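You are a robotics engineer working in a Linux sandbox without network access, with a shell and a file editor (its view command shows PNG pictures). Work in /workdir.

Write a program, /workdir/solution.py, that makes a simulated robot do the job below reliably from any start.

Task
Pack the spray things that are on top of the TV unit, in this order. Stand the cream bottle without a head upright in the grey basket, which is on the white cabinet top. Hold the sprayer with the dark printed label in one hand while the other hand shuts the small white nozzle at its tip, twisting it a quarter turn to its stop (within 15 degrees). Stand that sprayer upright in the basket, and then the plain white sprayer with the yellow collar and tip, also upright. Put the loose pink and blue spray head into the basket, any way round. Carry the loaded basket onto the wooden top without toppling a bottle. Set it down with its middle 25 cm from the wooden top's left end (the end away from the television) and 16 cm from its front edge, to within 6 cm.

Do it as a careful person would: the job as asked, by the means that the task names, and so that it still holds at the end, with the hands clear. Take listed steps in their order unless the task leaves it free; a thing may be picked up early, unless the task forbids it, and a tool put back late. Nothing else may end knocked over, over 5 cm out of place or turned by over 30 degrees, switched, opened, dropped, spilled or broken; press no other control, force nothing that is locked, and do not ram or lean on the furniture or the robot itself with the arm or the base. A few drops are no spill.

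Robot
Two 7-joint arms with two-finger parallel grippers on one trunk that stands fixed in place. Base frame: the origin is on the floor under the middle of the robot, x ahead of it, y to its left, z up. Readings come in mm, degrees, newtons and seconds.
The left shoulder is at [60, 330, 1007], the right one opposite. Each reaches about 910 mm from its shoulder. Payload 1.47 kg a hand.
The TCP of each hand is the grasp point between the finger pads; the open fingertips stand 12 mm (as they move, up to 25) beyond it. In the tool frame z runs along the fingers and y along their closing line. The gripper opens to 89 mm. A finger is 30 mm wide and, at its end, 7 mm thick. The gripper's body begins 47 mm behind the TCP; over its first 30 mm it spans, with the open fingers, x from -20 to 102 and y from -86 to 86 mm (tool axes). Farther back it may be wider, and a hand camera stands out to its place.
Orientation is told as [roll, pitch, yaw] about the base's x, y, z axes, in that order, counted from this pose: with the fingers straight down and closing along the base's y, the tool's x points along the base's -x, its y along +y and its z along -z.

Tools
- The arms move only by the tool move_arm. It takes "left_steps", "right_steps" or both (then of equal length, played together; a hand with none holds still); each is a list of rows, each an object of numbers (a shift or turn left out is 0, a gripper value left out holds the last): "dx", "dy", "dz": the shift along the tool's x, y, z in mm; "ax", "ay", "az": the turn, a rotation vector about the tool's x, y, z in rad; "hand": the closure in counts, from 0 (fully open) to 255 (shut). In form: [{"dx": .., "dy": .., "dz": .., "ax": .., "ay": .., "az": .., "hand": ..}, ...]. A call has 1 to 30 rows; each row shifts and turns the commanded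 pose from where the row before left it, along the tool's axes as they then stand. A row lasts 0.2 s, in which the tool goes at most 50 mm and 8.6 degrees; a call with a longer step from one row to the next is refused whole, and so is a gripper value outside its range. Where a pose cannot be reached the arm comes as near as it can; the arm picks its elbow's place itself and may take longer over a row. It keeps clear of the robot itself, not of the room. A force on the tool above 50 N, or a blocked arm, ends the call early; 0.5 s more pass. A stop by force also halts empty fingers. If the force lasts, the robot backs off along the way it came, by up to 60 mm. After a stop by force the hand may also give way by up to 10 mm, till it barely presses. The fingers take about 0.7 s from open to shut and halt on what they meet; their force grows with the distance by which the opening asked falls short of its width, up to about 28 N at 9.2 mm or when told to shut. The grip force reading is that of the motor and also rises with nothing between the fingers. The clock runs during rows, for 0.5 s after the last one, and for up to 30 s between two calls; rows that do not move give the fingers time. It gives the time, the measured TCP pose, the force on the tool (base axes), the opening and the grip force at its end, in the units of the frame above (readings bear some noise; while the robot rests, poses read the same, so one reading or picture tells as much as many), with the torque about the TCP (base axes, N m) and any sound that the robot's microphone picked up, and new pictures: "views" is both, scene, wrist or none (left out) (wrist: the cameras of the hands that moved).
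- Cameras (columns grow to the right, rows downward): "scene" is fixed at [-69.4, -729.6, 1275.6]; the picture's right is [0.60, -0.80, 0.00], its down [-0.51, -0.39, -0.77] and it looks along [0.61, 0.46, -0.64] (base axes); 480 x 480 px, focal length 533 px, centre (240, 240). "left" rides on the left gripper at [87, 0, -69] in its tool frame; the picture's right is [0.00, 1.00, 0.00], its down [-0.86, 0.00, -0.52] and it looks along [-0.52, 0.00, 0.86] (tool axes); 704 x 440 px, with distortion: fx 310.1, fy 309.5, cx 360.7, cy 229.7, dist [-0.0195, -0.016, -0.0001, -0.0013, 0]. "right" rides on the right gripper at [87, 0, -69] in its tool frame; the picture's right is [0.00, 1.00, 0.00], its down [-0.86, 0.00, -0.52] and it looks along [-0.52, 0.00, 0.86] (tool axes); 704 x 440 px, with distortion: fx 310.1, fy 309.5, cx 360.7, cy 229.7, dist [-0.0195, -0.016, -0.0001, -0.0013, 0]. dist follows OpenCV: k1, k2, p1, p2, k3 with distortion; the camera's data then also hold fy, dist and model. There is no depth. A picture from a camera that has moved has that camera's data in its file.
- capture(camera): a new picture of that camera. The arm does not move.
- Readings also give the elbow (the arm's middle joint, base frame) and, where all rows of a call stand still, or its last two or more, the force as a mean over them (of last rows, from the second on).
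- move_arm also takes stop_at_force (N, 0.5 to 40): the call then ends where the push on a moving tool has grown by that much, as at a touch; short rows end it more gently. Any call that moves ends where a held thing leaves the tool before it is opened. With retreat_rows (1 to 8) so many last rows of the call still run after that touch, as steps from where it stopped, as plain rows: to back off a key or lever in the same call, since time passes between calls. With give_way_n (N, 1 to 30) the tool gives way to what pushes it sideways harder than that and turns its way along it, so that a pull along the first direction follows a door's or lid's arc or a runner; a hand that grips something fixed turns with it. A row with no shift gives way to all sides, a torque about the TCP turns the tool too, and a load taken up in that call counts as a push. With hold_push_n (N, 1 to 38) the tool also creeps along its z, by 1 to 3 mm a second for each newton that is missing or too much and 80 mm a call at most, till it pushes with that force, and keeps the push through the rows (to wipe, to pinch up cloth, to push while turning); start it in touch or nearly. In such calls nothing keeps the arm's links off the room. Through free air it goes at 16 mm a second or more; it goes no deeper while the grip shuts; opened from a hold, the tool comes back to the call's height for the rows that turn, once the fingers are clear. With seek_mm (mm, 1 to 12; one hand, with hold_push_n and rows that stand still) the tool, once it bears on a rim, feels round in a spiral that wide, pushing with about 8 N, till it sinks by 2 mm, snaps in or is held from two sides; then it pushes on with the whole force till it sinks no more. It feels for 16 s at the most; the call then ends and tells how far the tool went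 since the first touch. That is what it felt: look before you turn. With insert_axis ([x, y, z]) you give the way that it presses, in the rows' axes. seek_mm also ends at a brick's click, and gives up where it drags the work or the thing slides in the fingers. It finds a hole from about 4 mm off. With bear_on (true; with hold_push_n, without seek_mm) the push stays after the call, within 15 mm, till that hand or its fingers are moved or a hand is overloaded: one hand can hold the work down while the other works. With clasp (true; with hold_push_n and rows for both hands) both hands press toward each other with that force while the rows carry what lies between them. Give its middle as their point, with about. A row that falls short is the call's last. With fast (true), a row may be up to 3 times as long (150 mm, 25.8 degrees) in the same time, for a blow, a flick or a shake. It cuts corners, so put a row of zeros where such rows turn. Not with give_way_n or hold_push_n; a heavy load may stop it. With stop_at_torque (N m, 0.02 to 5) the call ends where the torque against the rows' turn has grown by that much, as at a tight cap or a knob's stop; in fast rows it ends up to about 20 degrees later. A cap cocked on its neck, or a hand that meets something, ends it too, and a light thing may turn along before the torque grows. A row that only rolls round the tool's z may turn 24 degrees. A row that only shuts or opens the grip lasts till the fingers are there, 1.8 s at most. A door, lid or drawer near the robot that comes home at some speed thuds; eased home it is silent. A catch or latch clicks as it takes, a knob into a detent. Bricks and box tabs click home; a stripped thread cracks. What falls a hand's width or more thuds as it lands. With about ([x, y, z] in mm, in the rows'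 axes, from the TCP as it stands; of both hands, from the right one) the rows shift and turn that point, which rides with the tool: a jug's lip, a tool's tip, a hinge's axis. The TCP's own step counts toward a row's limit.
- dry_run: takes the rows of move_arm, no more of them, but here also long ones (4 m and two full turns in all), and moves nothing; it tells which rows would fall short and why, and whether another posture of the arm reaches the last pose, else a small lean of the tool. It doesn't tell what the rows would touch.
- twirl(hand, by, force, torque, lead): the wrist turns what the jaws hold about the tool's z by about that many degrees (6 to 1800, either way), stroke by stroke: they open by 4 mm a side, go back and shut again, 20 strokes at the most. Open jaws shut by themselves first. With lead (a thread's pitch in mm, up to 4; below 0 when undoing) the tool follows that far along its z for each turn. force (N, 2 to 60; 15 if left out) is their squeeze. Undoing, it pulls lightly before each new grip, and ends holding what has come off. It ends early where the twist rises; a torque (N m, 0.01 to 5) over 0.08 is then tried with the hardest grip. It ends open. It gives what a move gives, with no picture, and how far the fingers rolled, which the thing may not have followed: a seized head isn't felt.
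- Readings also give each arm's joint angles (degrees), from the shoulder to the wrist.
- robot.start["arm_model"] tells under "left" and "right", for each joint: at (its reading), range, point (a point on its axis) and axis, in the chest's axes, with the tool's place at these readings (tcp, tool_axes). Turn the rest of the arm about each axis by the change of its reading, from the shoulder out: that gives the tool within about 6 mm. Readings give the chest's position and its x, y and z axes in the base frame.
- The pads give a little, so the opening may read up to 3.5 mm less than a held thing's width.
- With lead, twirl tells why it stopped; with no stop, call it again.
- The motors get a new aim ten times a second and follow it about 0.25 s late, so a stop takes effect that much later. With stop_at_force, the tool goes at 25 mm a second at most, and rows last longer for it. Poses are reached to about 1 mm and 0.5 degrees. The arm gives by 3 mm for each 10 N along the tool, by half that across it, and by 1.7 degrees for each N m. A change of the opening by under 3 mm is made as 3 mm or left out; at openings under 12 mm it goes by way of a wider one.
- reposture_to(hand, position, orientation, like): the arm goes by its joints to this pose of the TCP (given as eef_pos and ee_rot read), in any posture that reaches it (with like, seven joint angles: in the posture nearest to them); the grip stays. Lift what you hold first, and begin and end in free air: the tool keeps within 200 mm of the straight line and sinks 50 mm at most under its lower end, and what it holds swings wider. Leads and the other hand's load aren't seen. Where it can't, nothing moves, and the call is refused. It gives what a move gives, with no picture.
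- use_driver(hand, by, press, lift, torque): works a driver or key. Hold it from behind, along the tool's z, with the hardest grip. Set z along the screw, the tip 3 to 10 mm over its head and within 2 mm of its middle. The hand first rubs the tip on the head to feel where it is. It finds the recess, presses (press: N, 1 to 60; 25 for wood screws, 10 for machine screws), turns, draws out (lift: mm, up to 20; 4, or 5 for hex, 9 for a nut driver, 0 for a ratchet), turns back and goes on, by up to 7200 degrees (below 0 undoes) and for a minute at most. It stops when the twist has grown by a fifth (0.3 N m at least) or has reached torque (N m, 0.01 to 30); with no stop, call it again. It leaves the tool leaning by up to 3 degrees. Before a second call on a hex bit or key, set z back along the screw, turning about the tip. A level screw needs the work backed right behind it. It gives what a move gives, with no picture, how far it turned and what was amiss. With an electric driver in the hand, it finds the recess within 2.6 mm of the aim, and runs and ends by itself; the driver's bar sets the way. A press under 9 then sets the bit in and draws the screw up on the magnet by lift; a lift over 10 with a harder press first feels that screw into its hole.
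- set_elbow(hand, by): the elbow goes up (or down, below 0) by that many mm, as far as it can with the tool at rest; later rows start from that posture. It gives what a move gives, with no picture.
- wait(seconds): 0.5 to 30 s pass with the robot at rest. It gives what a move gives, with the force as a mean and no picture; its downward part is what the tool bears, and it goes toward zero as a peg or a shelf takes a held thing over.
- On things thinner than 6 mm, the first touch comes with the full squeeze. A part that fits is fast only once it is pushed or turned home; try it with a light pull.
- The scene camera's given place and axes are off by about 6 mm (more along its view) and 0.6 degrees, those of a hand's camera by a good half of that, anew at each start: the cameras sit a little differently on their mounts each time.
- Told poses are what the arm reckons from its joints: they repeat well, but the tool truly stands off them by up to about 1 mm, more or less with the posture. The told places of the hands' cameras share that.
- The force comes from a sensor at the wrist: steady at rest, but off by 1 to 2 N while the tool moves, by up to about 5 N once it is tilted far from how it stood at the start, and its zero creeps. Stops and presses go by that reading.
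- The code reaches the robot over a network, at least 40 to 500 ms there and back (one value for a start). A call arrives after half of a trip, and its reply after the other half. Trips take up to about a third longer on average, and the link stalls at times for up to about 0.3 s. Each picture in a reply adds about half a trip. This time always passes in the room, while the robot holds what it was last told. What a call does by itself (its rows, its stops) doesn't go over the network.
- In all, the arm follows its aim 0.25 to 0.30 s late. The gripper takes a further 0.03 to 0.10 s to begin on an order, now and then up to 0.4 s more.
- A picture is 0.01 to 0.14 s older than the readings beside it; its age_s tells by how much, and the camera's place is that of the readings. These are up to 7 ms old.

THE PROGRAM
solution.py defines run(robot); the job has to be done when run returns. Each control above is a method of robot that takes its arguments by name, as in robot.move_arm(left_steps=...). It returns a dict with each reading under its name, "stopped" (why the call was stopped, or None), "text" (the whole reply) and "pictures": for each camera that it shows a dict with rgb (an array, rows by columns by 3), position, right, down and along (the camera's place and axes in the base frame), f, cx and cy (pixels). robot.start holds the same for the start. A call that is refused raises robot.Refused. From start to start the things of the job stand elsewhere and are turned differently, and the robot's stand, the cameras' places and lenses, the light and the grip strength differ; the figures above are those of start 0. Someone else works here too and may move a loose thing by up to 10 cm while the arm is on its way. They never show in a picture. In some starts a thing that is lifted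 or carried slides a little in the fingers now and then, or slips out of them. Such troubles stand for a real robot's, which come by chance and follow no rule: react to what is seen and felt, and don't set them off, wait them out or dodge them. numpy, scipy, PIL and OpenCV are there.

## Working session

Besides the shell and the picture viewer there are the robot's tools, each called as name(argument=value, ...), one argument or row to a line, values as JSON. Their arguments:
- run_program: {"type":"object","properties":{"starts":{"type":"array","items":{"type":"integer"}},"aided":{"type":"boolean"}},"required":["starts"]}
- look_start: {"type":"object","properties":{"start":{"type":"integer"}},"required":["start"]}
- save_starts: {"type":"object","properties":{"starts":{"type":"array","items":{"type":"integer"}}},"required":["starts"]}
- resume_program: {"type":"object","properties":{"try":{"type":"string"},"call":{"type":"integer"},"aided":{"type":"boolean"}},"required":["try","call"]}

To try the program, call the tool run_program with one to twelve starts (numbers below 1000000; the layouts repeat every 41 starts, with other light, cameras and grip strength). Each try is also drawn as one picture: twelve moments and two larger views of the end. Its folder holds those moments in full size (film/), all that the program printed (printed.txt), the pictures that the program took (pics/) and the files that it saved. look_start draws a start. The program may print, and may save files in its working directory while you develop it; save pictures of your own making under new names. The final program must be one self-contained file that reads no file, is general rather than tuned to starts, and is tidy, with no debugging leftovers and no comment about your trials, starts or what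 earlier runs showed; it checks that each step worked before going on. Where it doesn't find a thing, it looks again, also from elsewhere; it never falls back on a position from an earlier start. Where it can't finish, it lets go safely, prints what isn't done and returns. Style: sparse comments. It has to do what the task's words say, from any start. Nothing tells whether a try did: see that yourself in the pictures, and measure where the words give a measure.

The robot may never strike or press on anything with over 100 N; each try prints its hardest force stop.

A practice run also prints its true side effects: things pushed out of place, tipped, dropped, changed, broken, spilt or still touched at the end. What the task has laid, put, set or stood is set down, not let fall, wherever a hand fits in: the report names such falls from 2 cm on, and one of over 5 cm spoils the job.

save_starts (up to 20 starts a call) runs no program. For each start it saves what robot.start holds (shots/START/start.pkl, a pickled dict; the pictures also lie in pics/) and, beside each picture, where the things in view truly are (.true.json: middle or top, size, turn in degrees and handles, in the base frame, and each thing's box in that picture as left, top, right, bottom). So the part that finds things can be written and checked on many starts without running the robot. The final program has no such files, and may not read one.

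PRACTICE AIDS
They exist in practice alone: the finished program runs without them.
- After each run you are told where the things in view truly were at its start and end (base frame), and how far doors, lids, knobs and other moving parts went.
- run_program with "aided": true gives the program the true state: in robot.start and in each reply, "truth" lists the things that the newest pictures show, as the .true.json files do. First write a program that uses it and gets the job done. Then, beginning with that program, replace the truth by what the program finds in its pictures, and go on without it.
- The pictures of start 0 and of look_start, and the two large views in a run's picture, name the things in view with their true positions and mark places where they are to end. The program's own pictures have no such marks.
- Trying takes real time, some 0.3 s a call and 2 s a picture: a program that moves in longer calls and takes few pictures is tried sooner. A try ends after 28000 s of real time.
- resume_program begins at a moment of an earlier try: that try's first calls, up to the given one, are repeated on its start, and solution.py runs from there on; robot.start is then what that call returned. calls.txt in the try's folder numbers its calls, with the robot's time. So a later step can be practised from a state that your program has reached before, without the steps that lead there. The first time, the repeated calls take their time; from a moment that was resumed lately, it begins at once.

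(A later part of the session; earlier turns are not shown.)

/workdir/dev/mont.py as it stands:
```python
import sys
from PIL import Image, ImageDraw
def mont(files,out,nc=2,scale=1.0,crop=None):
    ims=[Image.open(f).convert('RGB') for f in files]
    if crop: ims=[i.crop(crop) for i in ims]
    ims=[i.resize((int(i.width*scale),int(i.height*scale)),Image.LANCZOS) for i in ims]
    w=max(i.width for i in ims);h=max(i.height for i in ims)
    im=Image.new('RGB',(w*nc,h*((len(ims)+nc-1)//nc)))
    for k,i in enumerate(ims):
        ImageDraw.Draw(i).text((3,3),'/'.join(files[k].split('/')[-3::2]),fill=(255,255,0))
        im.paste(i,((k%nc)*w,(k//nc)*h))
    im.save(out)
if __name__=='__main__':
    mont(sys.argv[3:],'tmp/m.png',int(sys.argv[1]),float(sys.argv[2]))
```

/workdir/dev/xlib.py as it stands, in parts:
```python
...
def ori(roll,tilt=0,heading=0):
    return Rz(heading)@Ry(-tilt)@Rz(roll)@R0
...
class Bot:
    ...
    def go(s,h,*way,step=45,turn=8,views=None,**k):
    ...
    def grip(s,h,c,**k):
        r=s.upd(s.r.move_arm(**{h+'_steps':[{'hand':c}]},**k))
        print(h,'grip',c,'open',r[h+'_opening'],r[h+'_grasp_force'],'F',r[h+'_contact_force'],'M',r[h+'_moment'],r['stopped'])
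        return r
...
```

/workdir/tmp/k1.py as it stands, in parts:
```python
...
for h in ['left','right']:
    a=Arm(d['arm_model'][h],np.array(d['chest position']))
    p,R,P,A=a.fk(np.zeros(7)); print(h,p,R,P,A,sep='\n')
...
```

View /workdir/tmp/m.png

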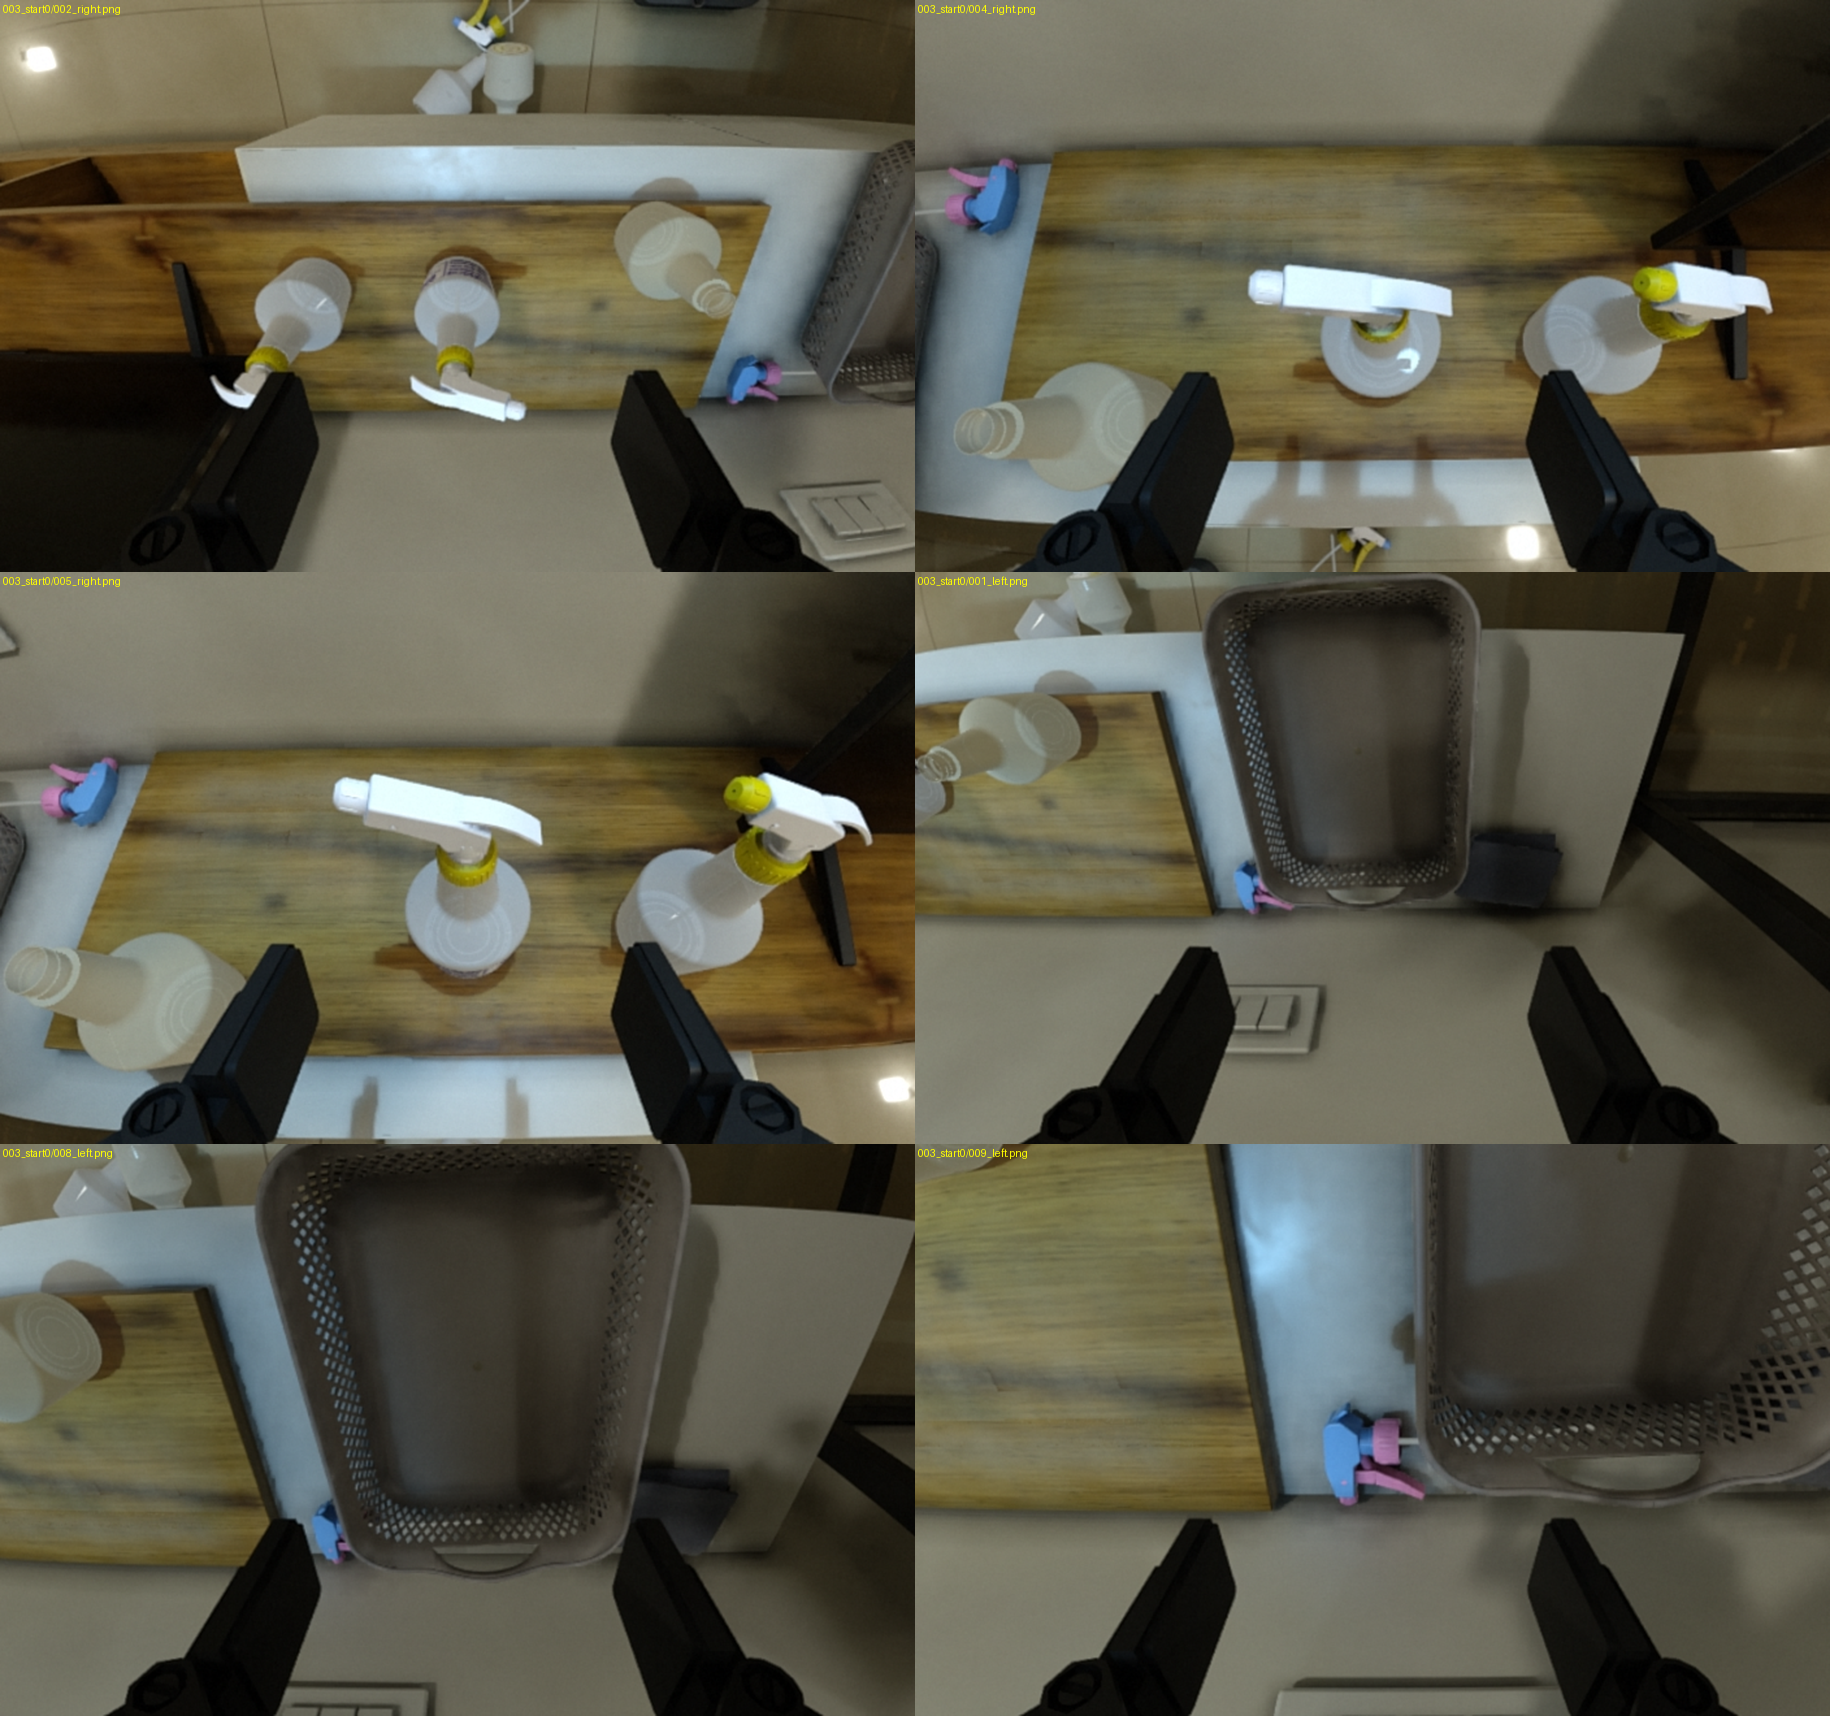

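```bash
cd /workdir; cat > dev/e2.py <<'E'
def run(robot):
    b=Bot(robot)
    G=np.array(b.T['garden sprayer']['centre']); C=np.array(b.T['spray bottle']['centre'])
    b.go('left',([480,200,850],ori(0)))
    # side view of sprayer from the robot's side, camera below
    b.go('right',([420,-411,800],ori(0)),([440,-411,700],ori(0,30)),views='wrist')
    b.go('right',([470,-411,670],ori(0,50)),views='wrist')
    b.go('right',([470,-411,650],ori(0,59)),views='wrist')
    b.go('right',([440,-411,750],ori(0,30)),([450,-300,850],ori(0)))
    # left looks at bottles along -y
    b.go('left',([480,0,750],ori(0,30,-45)),([485,-80,640],ori(0,59,-90)),views='wrist')
    b.go('left',([485,-80,800],ori(0,75,-90)),views='wrist')
    b.go('right',([480,-300,850],ori(-90)))
    robot.capture(camera='left')
    b.grip('right',255)
    robot.capture(camera='left'); robot.capture(camera='right')
    b.grip('right',150)
    robot.capture(camera='left'); robot.capture(camera='right')
    b.grip('right',0)
    b.go('right',([450,-330,850],ori(0)))
    # basket from the right
    b.go('left',([480,0,750],ori(0,30,-45)),([480,200,850],ori(0)))
    b.go('left',([500,400,750],ori(0,30,-45)),([520,380,640],ori(0,59,-90)),views='wrist')
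    b.go('left',([500,400,750],ori(0,30,-45)),([400,168,700],ori(0,20,0)),views='wrist')
    b.go('left',([330,168,640],ori(0,10,0)),views='wrist')
E
cat dev/xlib.py dev/e2.py > solution.py
```

```text
(no output)
```

run_program(
  starts=[0],
  aided=true,
)

```text
start 0: the program ran to its end; ended at 38 s after 21 calls; force stops 0; side effects: none; picture: runs/004_start0/film.png
truly, at the start (base frame, mm): spray bottle middle [485.0, -193.0, 519.0], turned 3.0 degrees; grey basket top [522.0, 168.0, 423.0], turned 3.0 degrees; garden sprayer middle [550.0, -411.0, 519.0], turned -90.0 degrees; triggerless white spray head nozzle middle [550.0, -363.0, 645.0], turned to 90.0 degrees (shut 0.0, open 90.0); triggerless sprayer middle [550.0, -581.0, 519.0], turned -90.0 degrees; pink and blue spray head middle [706.0, 82.0, 442.0], turned -176.0 degrees; basket middle [522.0, 168.0, 473.0], turned 3.0 degrees; wooden tv unit top top [610.0, -340.0, 442.0], turned -90.0 degrees; ceiling light switch middle [753.0, 82.0, 625.0], turned to 6.0 degrees (shut -6.0, open 6.0); wall lights switch middle [753.0, 51.0, 625.0], turned to 6.0 degrees (shut -6.0, open 6.0); tv light switch middle [753.0, 20.0, 625.0], turned to 6.0 degrees (shut -6.0, open 6.0); triggerless white spray head middle [550.0, -407.0, 550.0], turned -90.0 degrees; pink and blue spray head trigger middle [733.0, 31.0, 436.0], turned to -0.0 degrees (shut 0.0, open 20.0); pink and blue spray head nozzle middle [755.0, 3.0, 432.0], turned to 90.0 degrees (shut 0.0, open 90.0)
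truly, at the end (base frame, mm): spray bottle middle [485.0, -193.0, 519.0], turned 3.0 degrees; grey basket top [522.0, 168.0, 423.0], turned 3.0 degrees; garden sprayer middle [550.0, -411.0, 519.0], turned -90.0 degrees; triggerless white spray head nozzle middle [550.0, -363.0, 645.0], turned to 90.0 degrees (shut 0.0, open 90.0); triggerless sprayer middle [550.0, -581.0, 519.0], turned -90.0 degrees; pink and blue spray head middle [706.0, 82.0, 442.0], turned -176.0 degrees; basket middle [522.0, 168.0, 473.0], turned 3.0 degrees; wooden tv unit top top [610.0, -340.0, 442.0], turned -90.0 degrees; triggerless white spray head middle [550.0, -407.0, 550.0], turned -90.0 degrees; triggerless yellow-tipped spray head nozzle middle [550.0, -533.0, 645.0], turned to 90.0 degrees (shut 0.0, open 90.0); triggerless yellow-tipped spray head middle [550.0, -577.0, 550.0], turned -90.0 degrees; ceiling light switch middle [753.0, 82.0, 625.0], turned to 6.0 degrees (shut -6.0, open 6.0); wall lights switch middle [753.0, 51.0, 625.0], turned to 6.0 degrees (shut -6.0, open 6.0)
truly, parts that move: triggerless white spray head nozzle turns from 0 (shut) to 90 (open) degrees: 90 at the start, 90 to 90 on the way, 90 at the end; ceiling light switch turns from -6 (shut) to 6 (open) degrees: 6 at the start, 6 to 6 on the way, 6 at the end; wall lights switch turns from -6 (shut) to 6 (open) degrees: 6 at the start, 6 to 6 on the way, 6 at the end; tv light switch turns from -6 (shut) to 6 (open) degrees: 6 at the start, 6 to 6 on the way, 6 at the end; pink and blue spray head trigger turns from 0 (shut) to 20 (open) degrees: -0 at the start, -0 to -0 on the way, -0 at the end; pink and blue spray head nozzle turns from 0 (shut) to 90 (open) degrees: 90 at the start, 90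 to 90 on the way, 90 at the end; triggerless yellow-tipped spray head nozzle turns from 0 (shut) to 90 (open) degrees: 90 at the start, 90 to 90 on the way, 90 at the end; right white drawer slides from 0 (shut) to 260 (open) mm: 0 at the start, 0 to 0 on the way, 0 at the end
left t 1.6 at [479.7 200.7 849.9] err [-0.3  0.7 -0.1] 0.1 q [-21.0, 5.2, 38.2, 133.1, -4.8, 42.8, -159.3] F [0.7, -0.2, -0.1] M [0.03, 0.08, 0.0]
right t 4.7 at [ 440.8 -411.4  700.7] err [ 0.8 -0.4  0.7] 0.3 q [94.1, -44.2, -126.8, 144.6, -144.5, 20.7, -85.0] F [0.1, -0.1, -0.5] M [0.01, -0.02, 0.01]
right t 6.2 at [ 470.  -411.5  669.8] err [ 0.  -0.5 -0.2] 0.5 q [69.7, -87.1, -128.1, 143.8, -174.8, 36.6, -104.0] F [-0.3, -0.5, -0.4] M [0.02, -0.04, 0.05]
right t 7.5 at [ 469.5 -410.6  659.2] err [-0.5  0.4  9.2] 3.8 q [47.1, -111.9, -138.1, 141.3, -175.1, 33.5, -137.8] F [0.2, -0.2, -0.3] M [0.01, -0.01, 0.02]
right t 10.8 at [ 450.5 -301.5  849.3] err [ 0.5 -1.5 -0.7] 0.3 q [99.0, -81.4, -77.6, 135.7, -74.9, 92.2, -123.8] F [0.0, -0.2, 0.2] M [0.03, 0.0, -0.01]
left t 14.5 at [485.1 -80.1 640.3] err [ 0.1 -0.1  0.3] 0.3 q [26.0, 80.8, -8.3, 80.3, -76.1, -60.7, -156.0] F [0.3, -0.5, -0.5] M [-0.04, 0.05, -0.06]
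left t 16.1 at [484.5 -80.  799.9] err [-0.5  0.  -0.1] 0.5 q [22.7, 63.4, -4.7, 96.5, -74.7, -72.1, -158.7] F [0.7, -0.3, -0.6] M [-0.06, 0.06, -0.1]
right t 20.1 at [ 479.5 -299.3  850.8] err [-0.5  0.7  0.8] 0.1 q [101.9, -71.5, -81.7, 130.5, -70.7, 84.2, -37.3] F [0.1, 0.2, -0.4] M [-0.03, 0.02, 0.0]
right grip 255 open 0.0 22.0 F [-0.1, 0.3, -0.2] M [-0.04, -0.01, 0.0] None
right grip 150 open 36.7 0.1 F [-0.2, 0.2, -0.2] M [-0.03, -0.04, 0.0] None
right grip 0 open 88.9 0.0 F [-0.1, 0.5, -0.4] M [-0.08, -0.01, 0.0] None
right t 28.5 at [ 449.9 -329.8  849.6] err [-0.1  0.2 -0.4] 0.5 q [94.4, -82.1, -77.2, 136.6, -75.6, 92.5, -127.8] F [-0.1, 0.3, 0.0] M [-0.05, -0.02, 0.0]
left t 32.2 at [479.6 199.9 849.3] err [-0.4 -0.1 -0.7] 0.4 q [-28.7, 6.1, 46.0, 133.1, -5.9, 42.7, -158.5] F [0.4, -0.1, -0.3] M [0.02, 0.05, 0.0]
left t 34.7 at [495.9 359.1 771.1] err [-24.1 -20.9 131.1] 63.5 q [-96.9, 68.3, 76.9, 140.6, -85.2, 41.4, -175.4] F [0.6, 0.0, 0.0] M [-0.01, 0.09, -0.02]
left t 35.7 at [496.6 359.6 771.3] err [ 96.6 191.6  71.3] 36.1 q [-98.8, 75.9, 79.0, 140.6, -89.6, 47.9, -175.1] F [0.4, 0.3, 0.0] M [-0.06, 0.06, -0.03]
left t 38.0 at [328.3 169.  639.5] err [-1.7  1.  -0.5] 0.3 q [-62.8, 86.0, 63.1, 153.2, -122.9, 75.2, -84.9] F [0.3, 0.6, 0.0] M [-0.08, 0.04, -0.01]
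```

```bash
cd /workdir; ls runs/004_start0/pics | grep png | tr '\n' ' '; python3 dev/mont.py 2 1.2 runs/004_start0/pics/{003_right,004_right,006_left,009_left,011_left,014_left}.png
```

```text
000_left.png 000_right.png 000_scene.png 002_right.png 003_right.png 005_right.png 007_left.png 009_left.png 012_left.png 014_left.png 015_right.png 017_left.png 018_right.png 024_left.png 025_left.png 026_left.png Traceback (most recent call last):
  File "/workdir/dev/mont.py", line 14, in <module>
    mont(sys.argv[3:],'tmp/m.png',int(sys.argv[1]),float(sys.argv[2]))
    ~~~~^^^^^^^^^^^^^^^^^^^^^^^^^^^^^^^^^^^^^^^^^^^^^^^^^^^^^^^^^^^^^^
  File "/workdir/dev/mont.py", line 4, in mont
    ims=[Image.open(f).convert('RGB') for f in files]
         ~~~~~~~~~~^^^
    fp = builtins.open(filename, "rb")
FileNotFoundError: [Errno 2] No such file or directory: 'runs/004_start0/pics/004_right.png'
```

View /workdir/tmp/m.png

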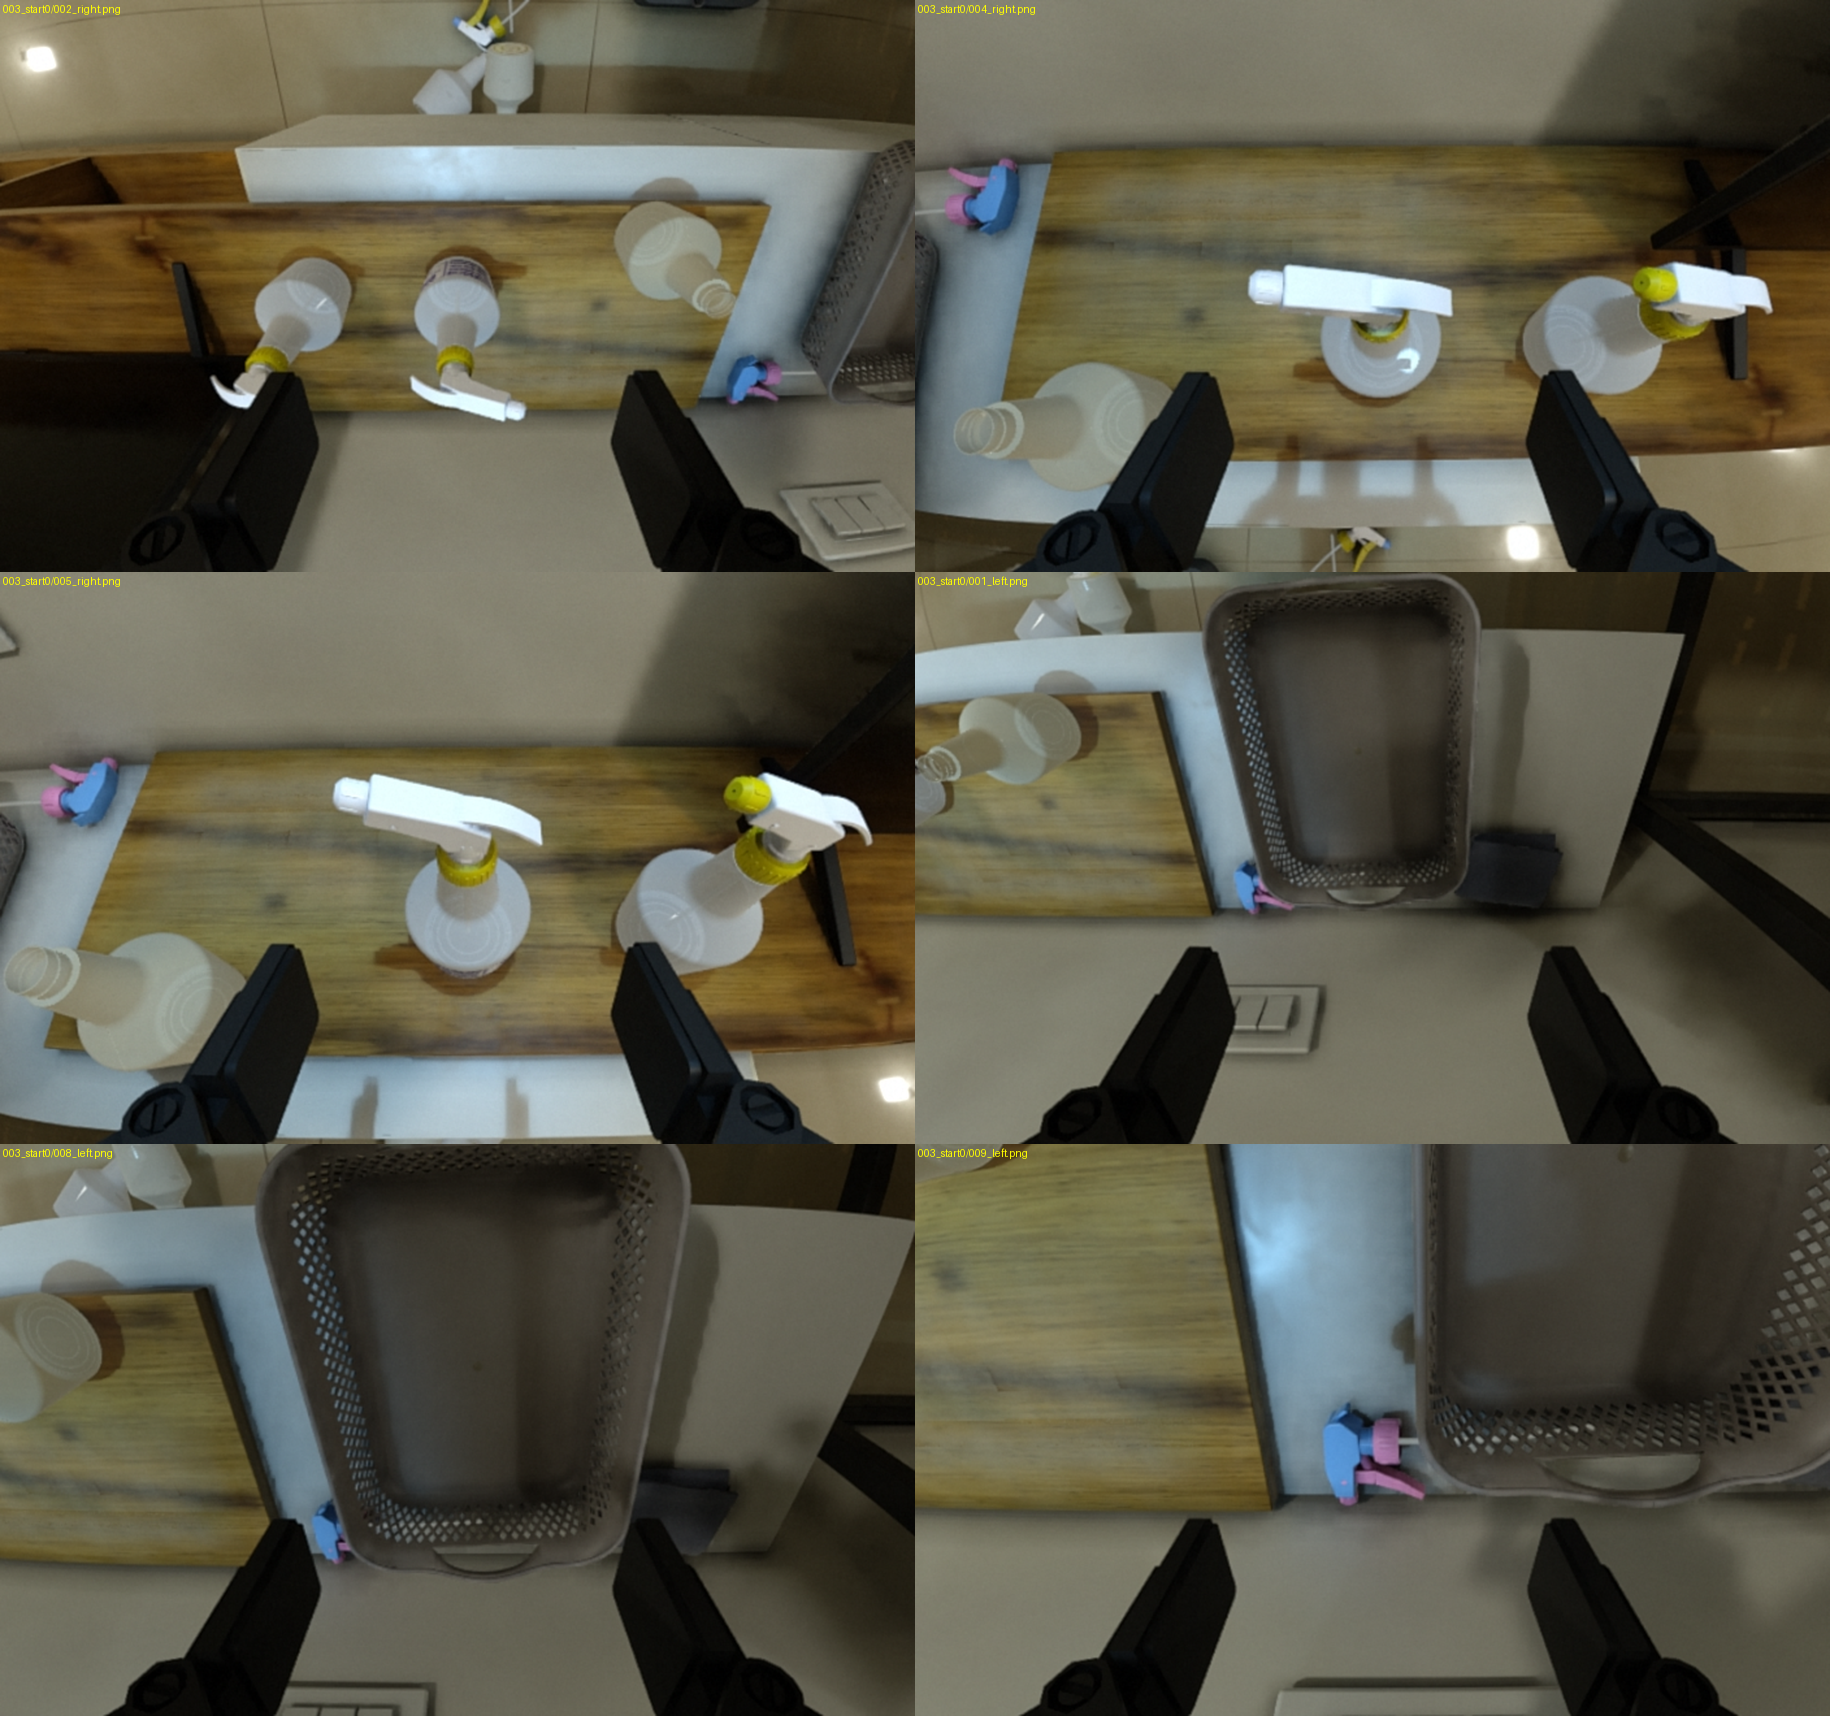

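```bash
cd /workdir; cat > dev/vis.py <<'E'
import json,numpy as np,cv2
from PIL import Image
def load(p):
    p=p.replace('.png','')
    d=json.load(open(p+'.json')); d['rgb']=np.array(Image.open(p+'.png').convert('RGB'))
    return d
def proj(d,P):
    R=np.array([d['right'],d['down'],d['along']],float)
    c=(np.asarray(P,float)-np.array(d['position']))@R.T
    z=np.maximum(c[...,2],1e-3); x=c[...,0]/z; y=c[...,1]/z
    k1,k2,p1,p2,k3=d.get('dist',[0]*5)
    r=np.minimum(x*x+y*y,2.6); s=1+k1*r+k2*r*r+k3*r**3
    return np.stack([d['f']*(x*s+2*p1*x*y+p2*(r+2*x*x))+d['cx'],d.get('fy',d['f'])*(y*s+p1*(r+2*y*y)+2*p2*x*y)+d['cy']],-1)
def ortho(d,o,u,v,ur,vr,s=3,grid=10,gain=1.0):
    U,V=np.meshgrid(np.arange(ur[0],ur[1],1/s),np.arange(vr[1],vr[0],-1/s))
    px=proj(d,np.array(o)+U[...,None]*np.array(u)+V[...,None]*np.array(v)).astype(np.float32)
    im=cv2.remap(d['rgb'],px[...,0],px[...,1],cv2.INTER_CUBIC)
    im=np.clip(im*float(gain),0,255).astype(np.uint8)
    if grid:
      for a in range(int(np.ceil(ur[0]/grid))*grid,ur[1],grid):
        for b in range(int(np.ceil(vr[0]/grid))*grid,vr[1],grid):
            cv2.circle(im,(int((a-ur[0])*s),int((vr[1]-b)*s)),1,(255,0,0) if a%(5*grid)==0 or b%(5*grid)==0 else (0,255,0),-1)
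      for a in range(int(np.ceil(ur[0]/grid/5))*grid*5,ur[1],grid*5): cv2.putText(im,str(a),(int((a-ur[0])*s)-8,12),0,.4,(0,255,255))
      for b in range(int(np.ceil(vr[0]/grid/5))*grid*5,vr[1],grid*5): cv2.putText(im,str(b),(0,int((vr[1]-b)*s)+4),0,.4,(0,255,255))
    return im
def tile(ims,nc,out='tmp/m.png'):
    h=max(i.shape[0] for i in ims); w=max(i.shape[1] for i in ims)
    o=np.zeros((h*((len(ims)+nc-1)//nc),w*nc,3),np.uint8)
    for k,i in enumerate(ims): o[(k//nc)*h:(k//nc)*h+i.shape[0],(k%nc)*w:(k%nc)*w+i.shape[1]]=i
    Image.fromarray(o).save(out)
E
cat > tmp/o1.py <<'E'
import sys; sys.path.insert(0,'dev')
from vis import *
r='runs/004_start0/pics/'
a=ortho(load(r+'005_right'),[550,-411,442],[0,1,0],[0,0,1],(-70,80),(-20,230),3)
b=ortho(load(r+'007_left'),[485,-193,442],[1,0,0],[0,0,1],(-70,80),(-20,230),3)
c=ortho(load(r+'012_left'),[479.5,-299.3,850.8],[1,0,0],[0,0,1],(-100,100),(-30,220),3,gain=1.5)
ims=[a,b,c]
for n in ['014_left','017_left']: ims.append(ortho(load(r+n),[479.5,-299.3,850.8],[1,0,0],[0,0,1],(-100,100),(-30,220),3,gain=1.5))
ims.append(load(r+'007_left')['rgb'][:,50:650])
tile(ims,3)
E
python3 tmp/o1.py
```

```text
(no output)
```

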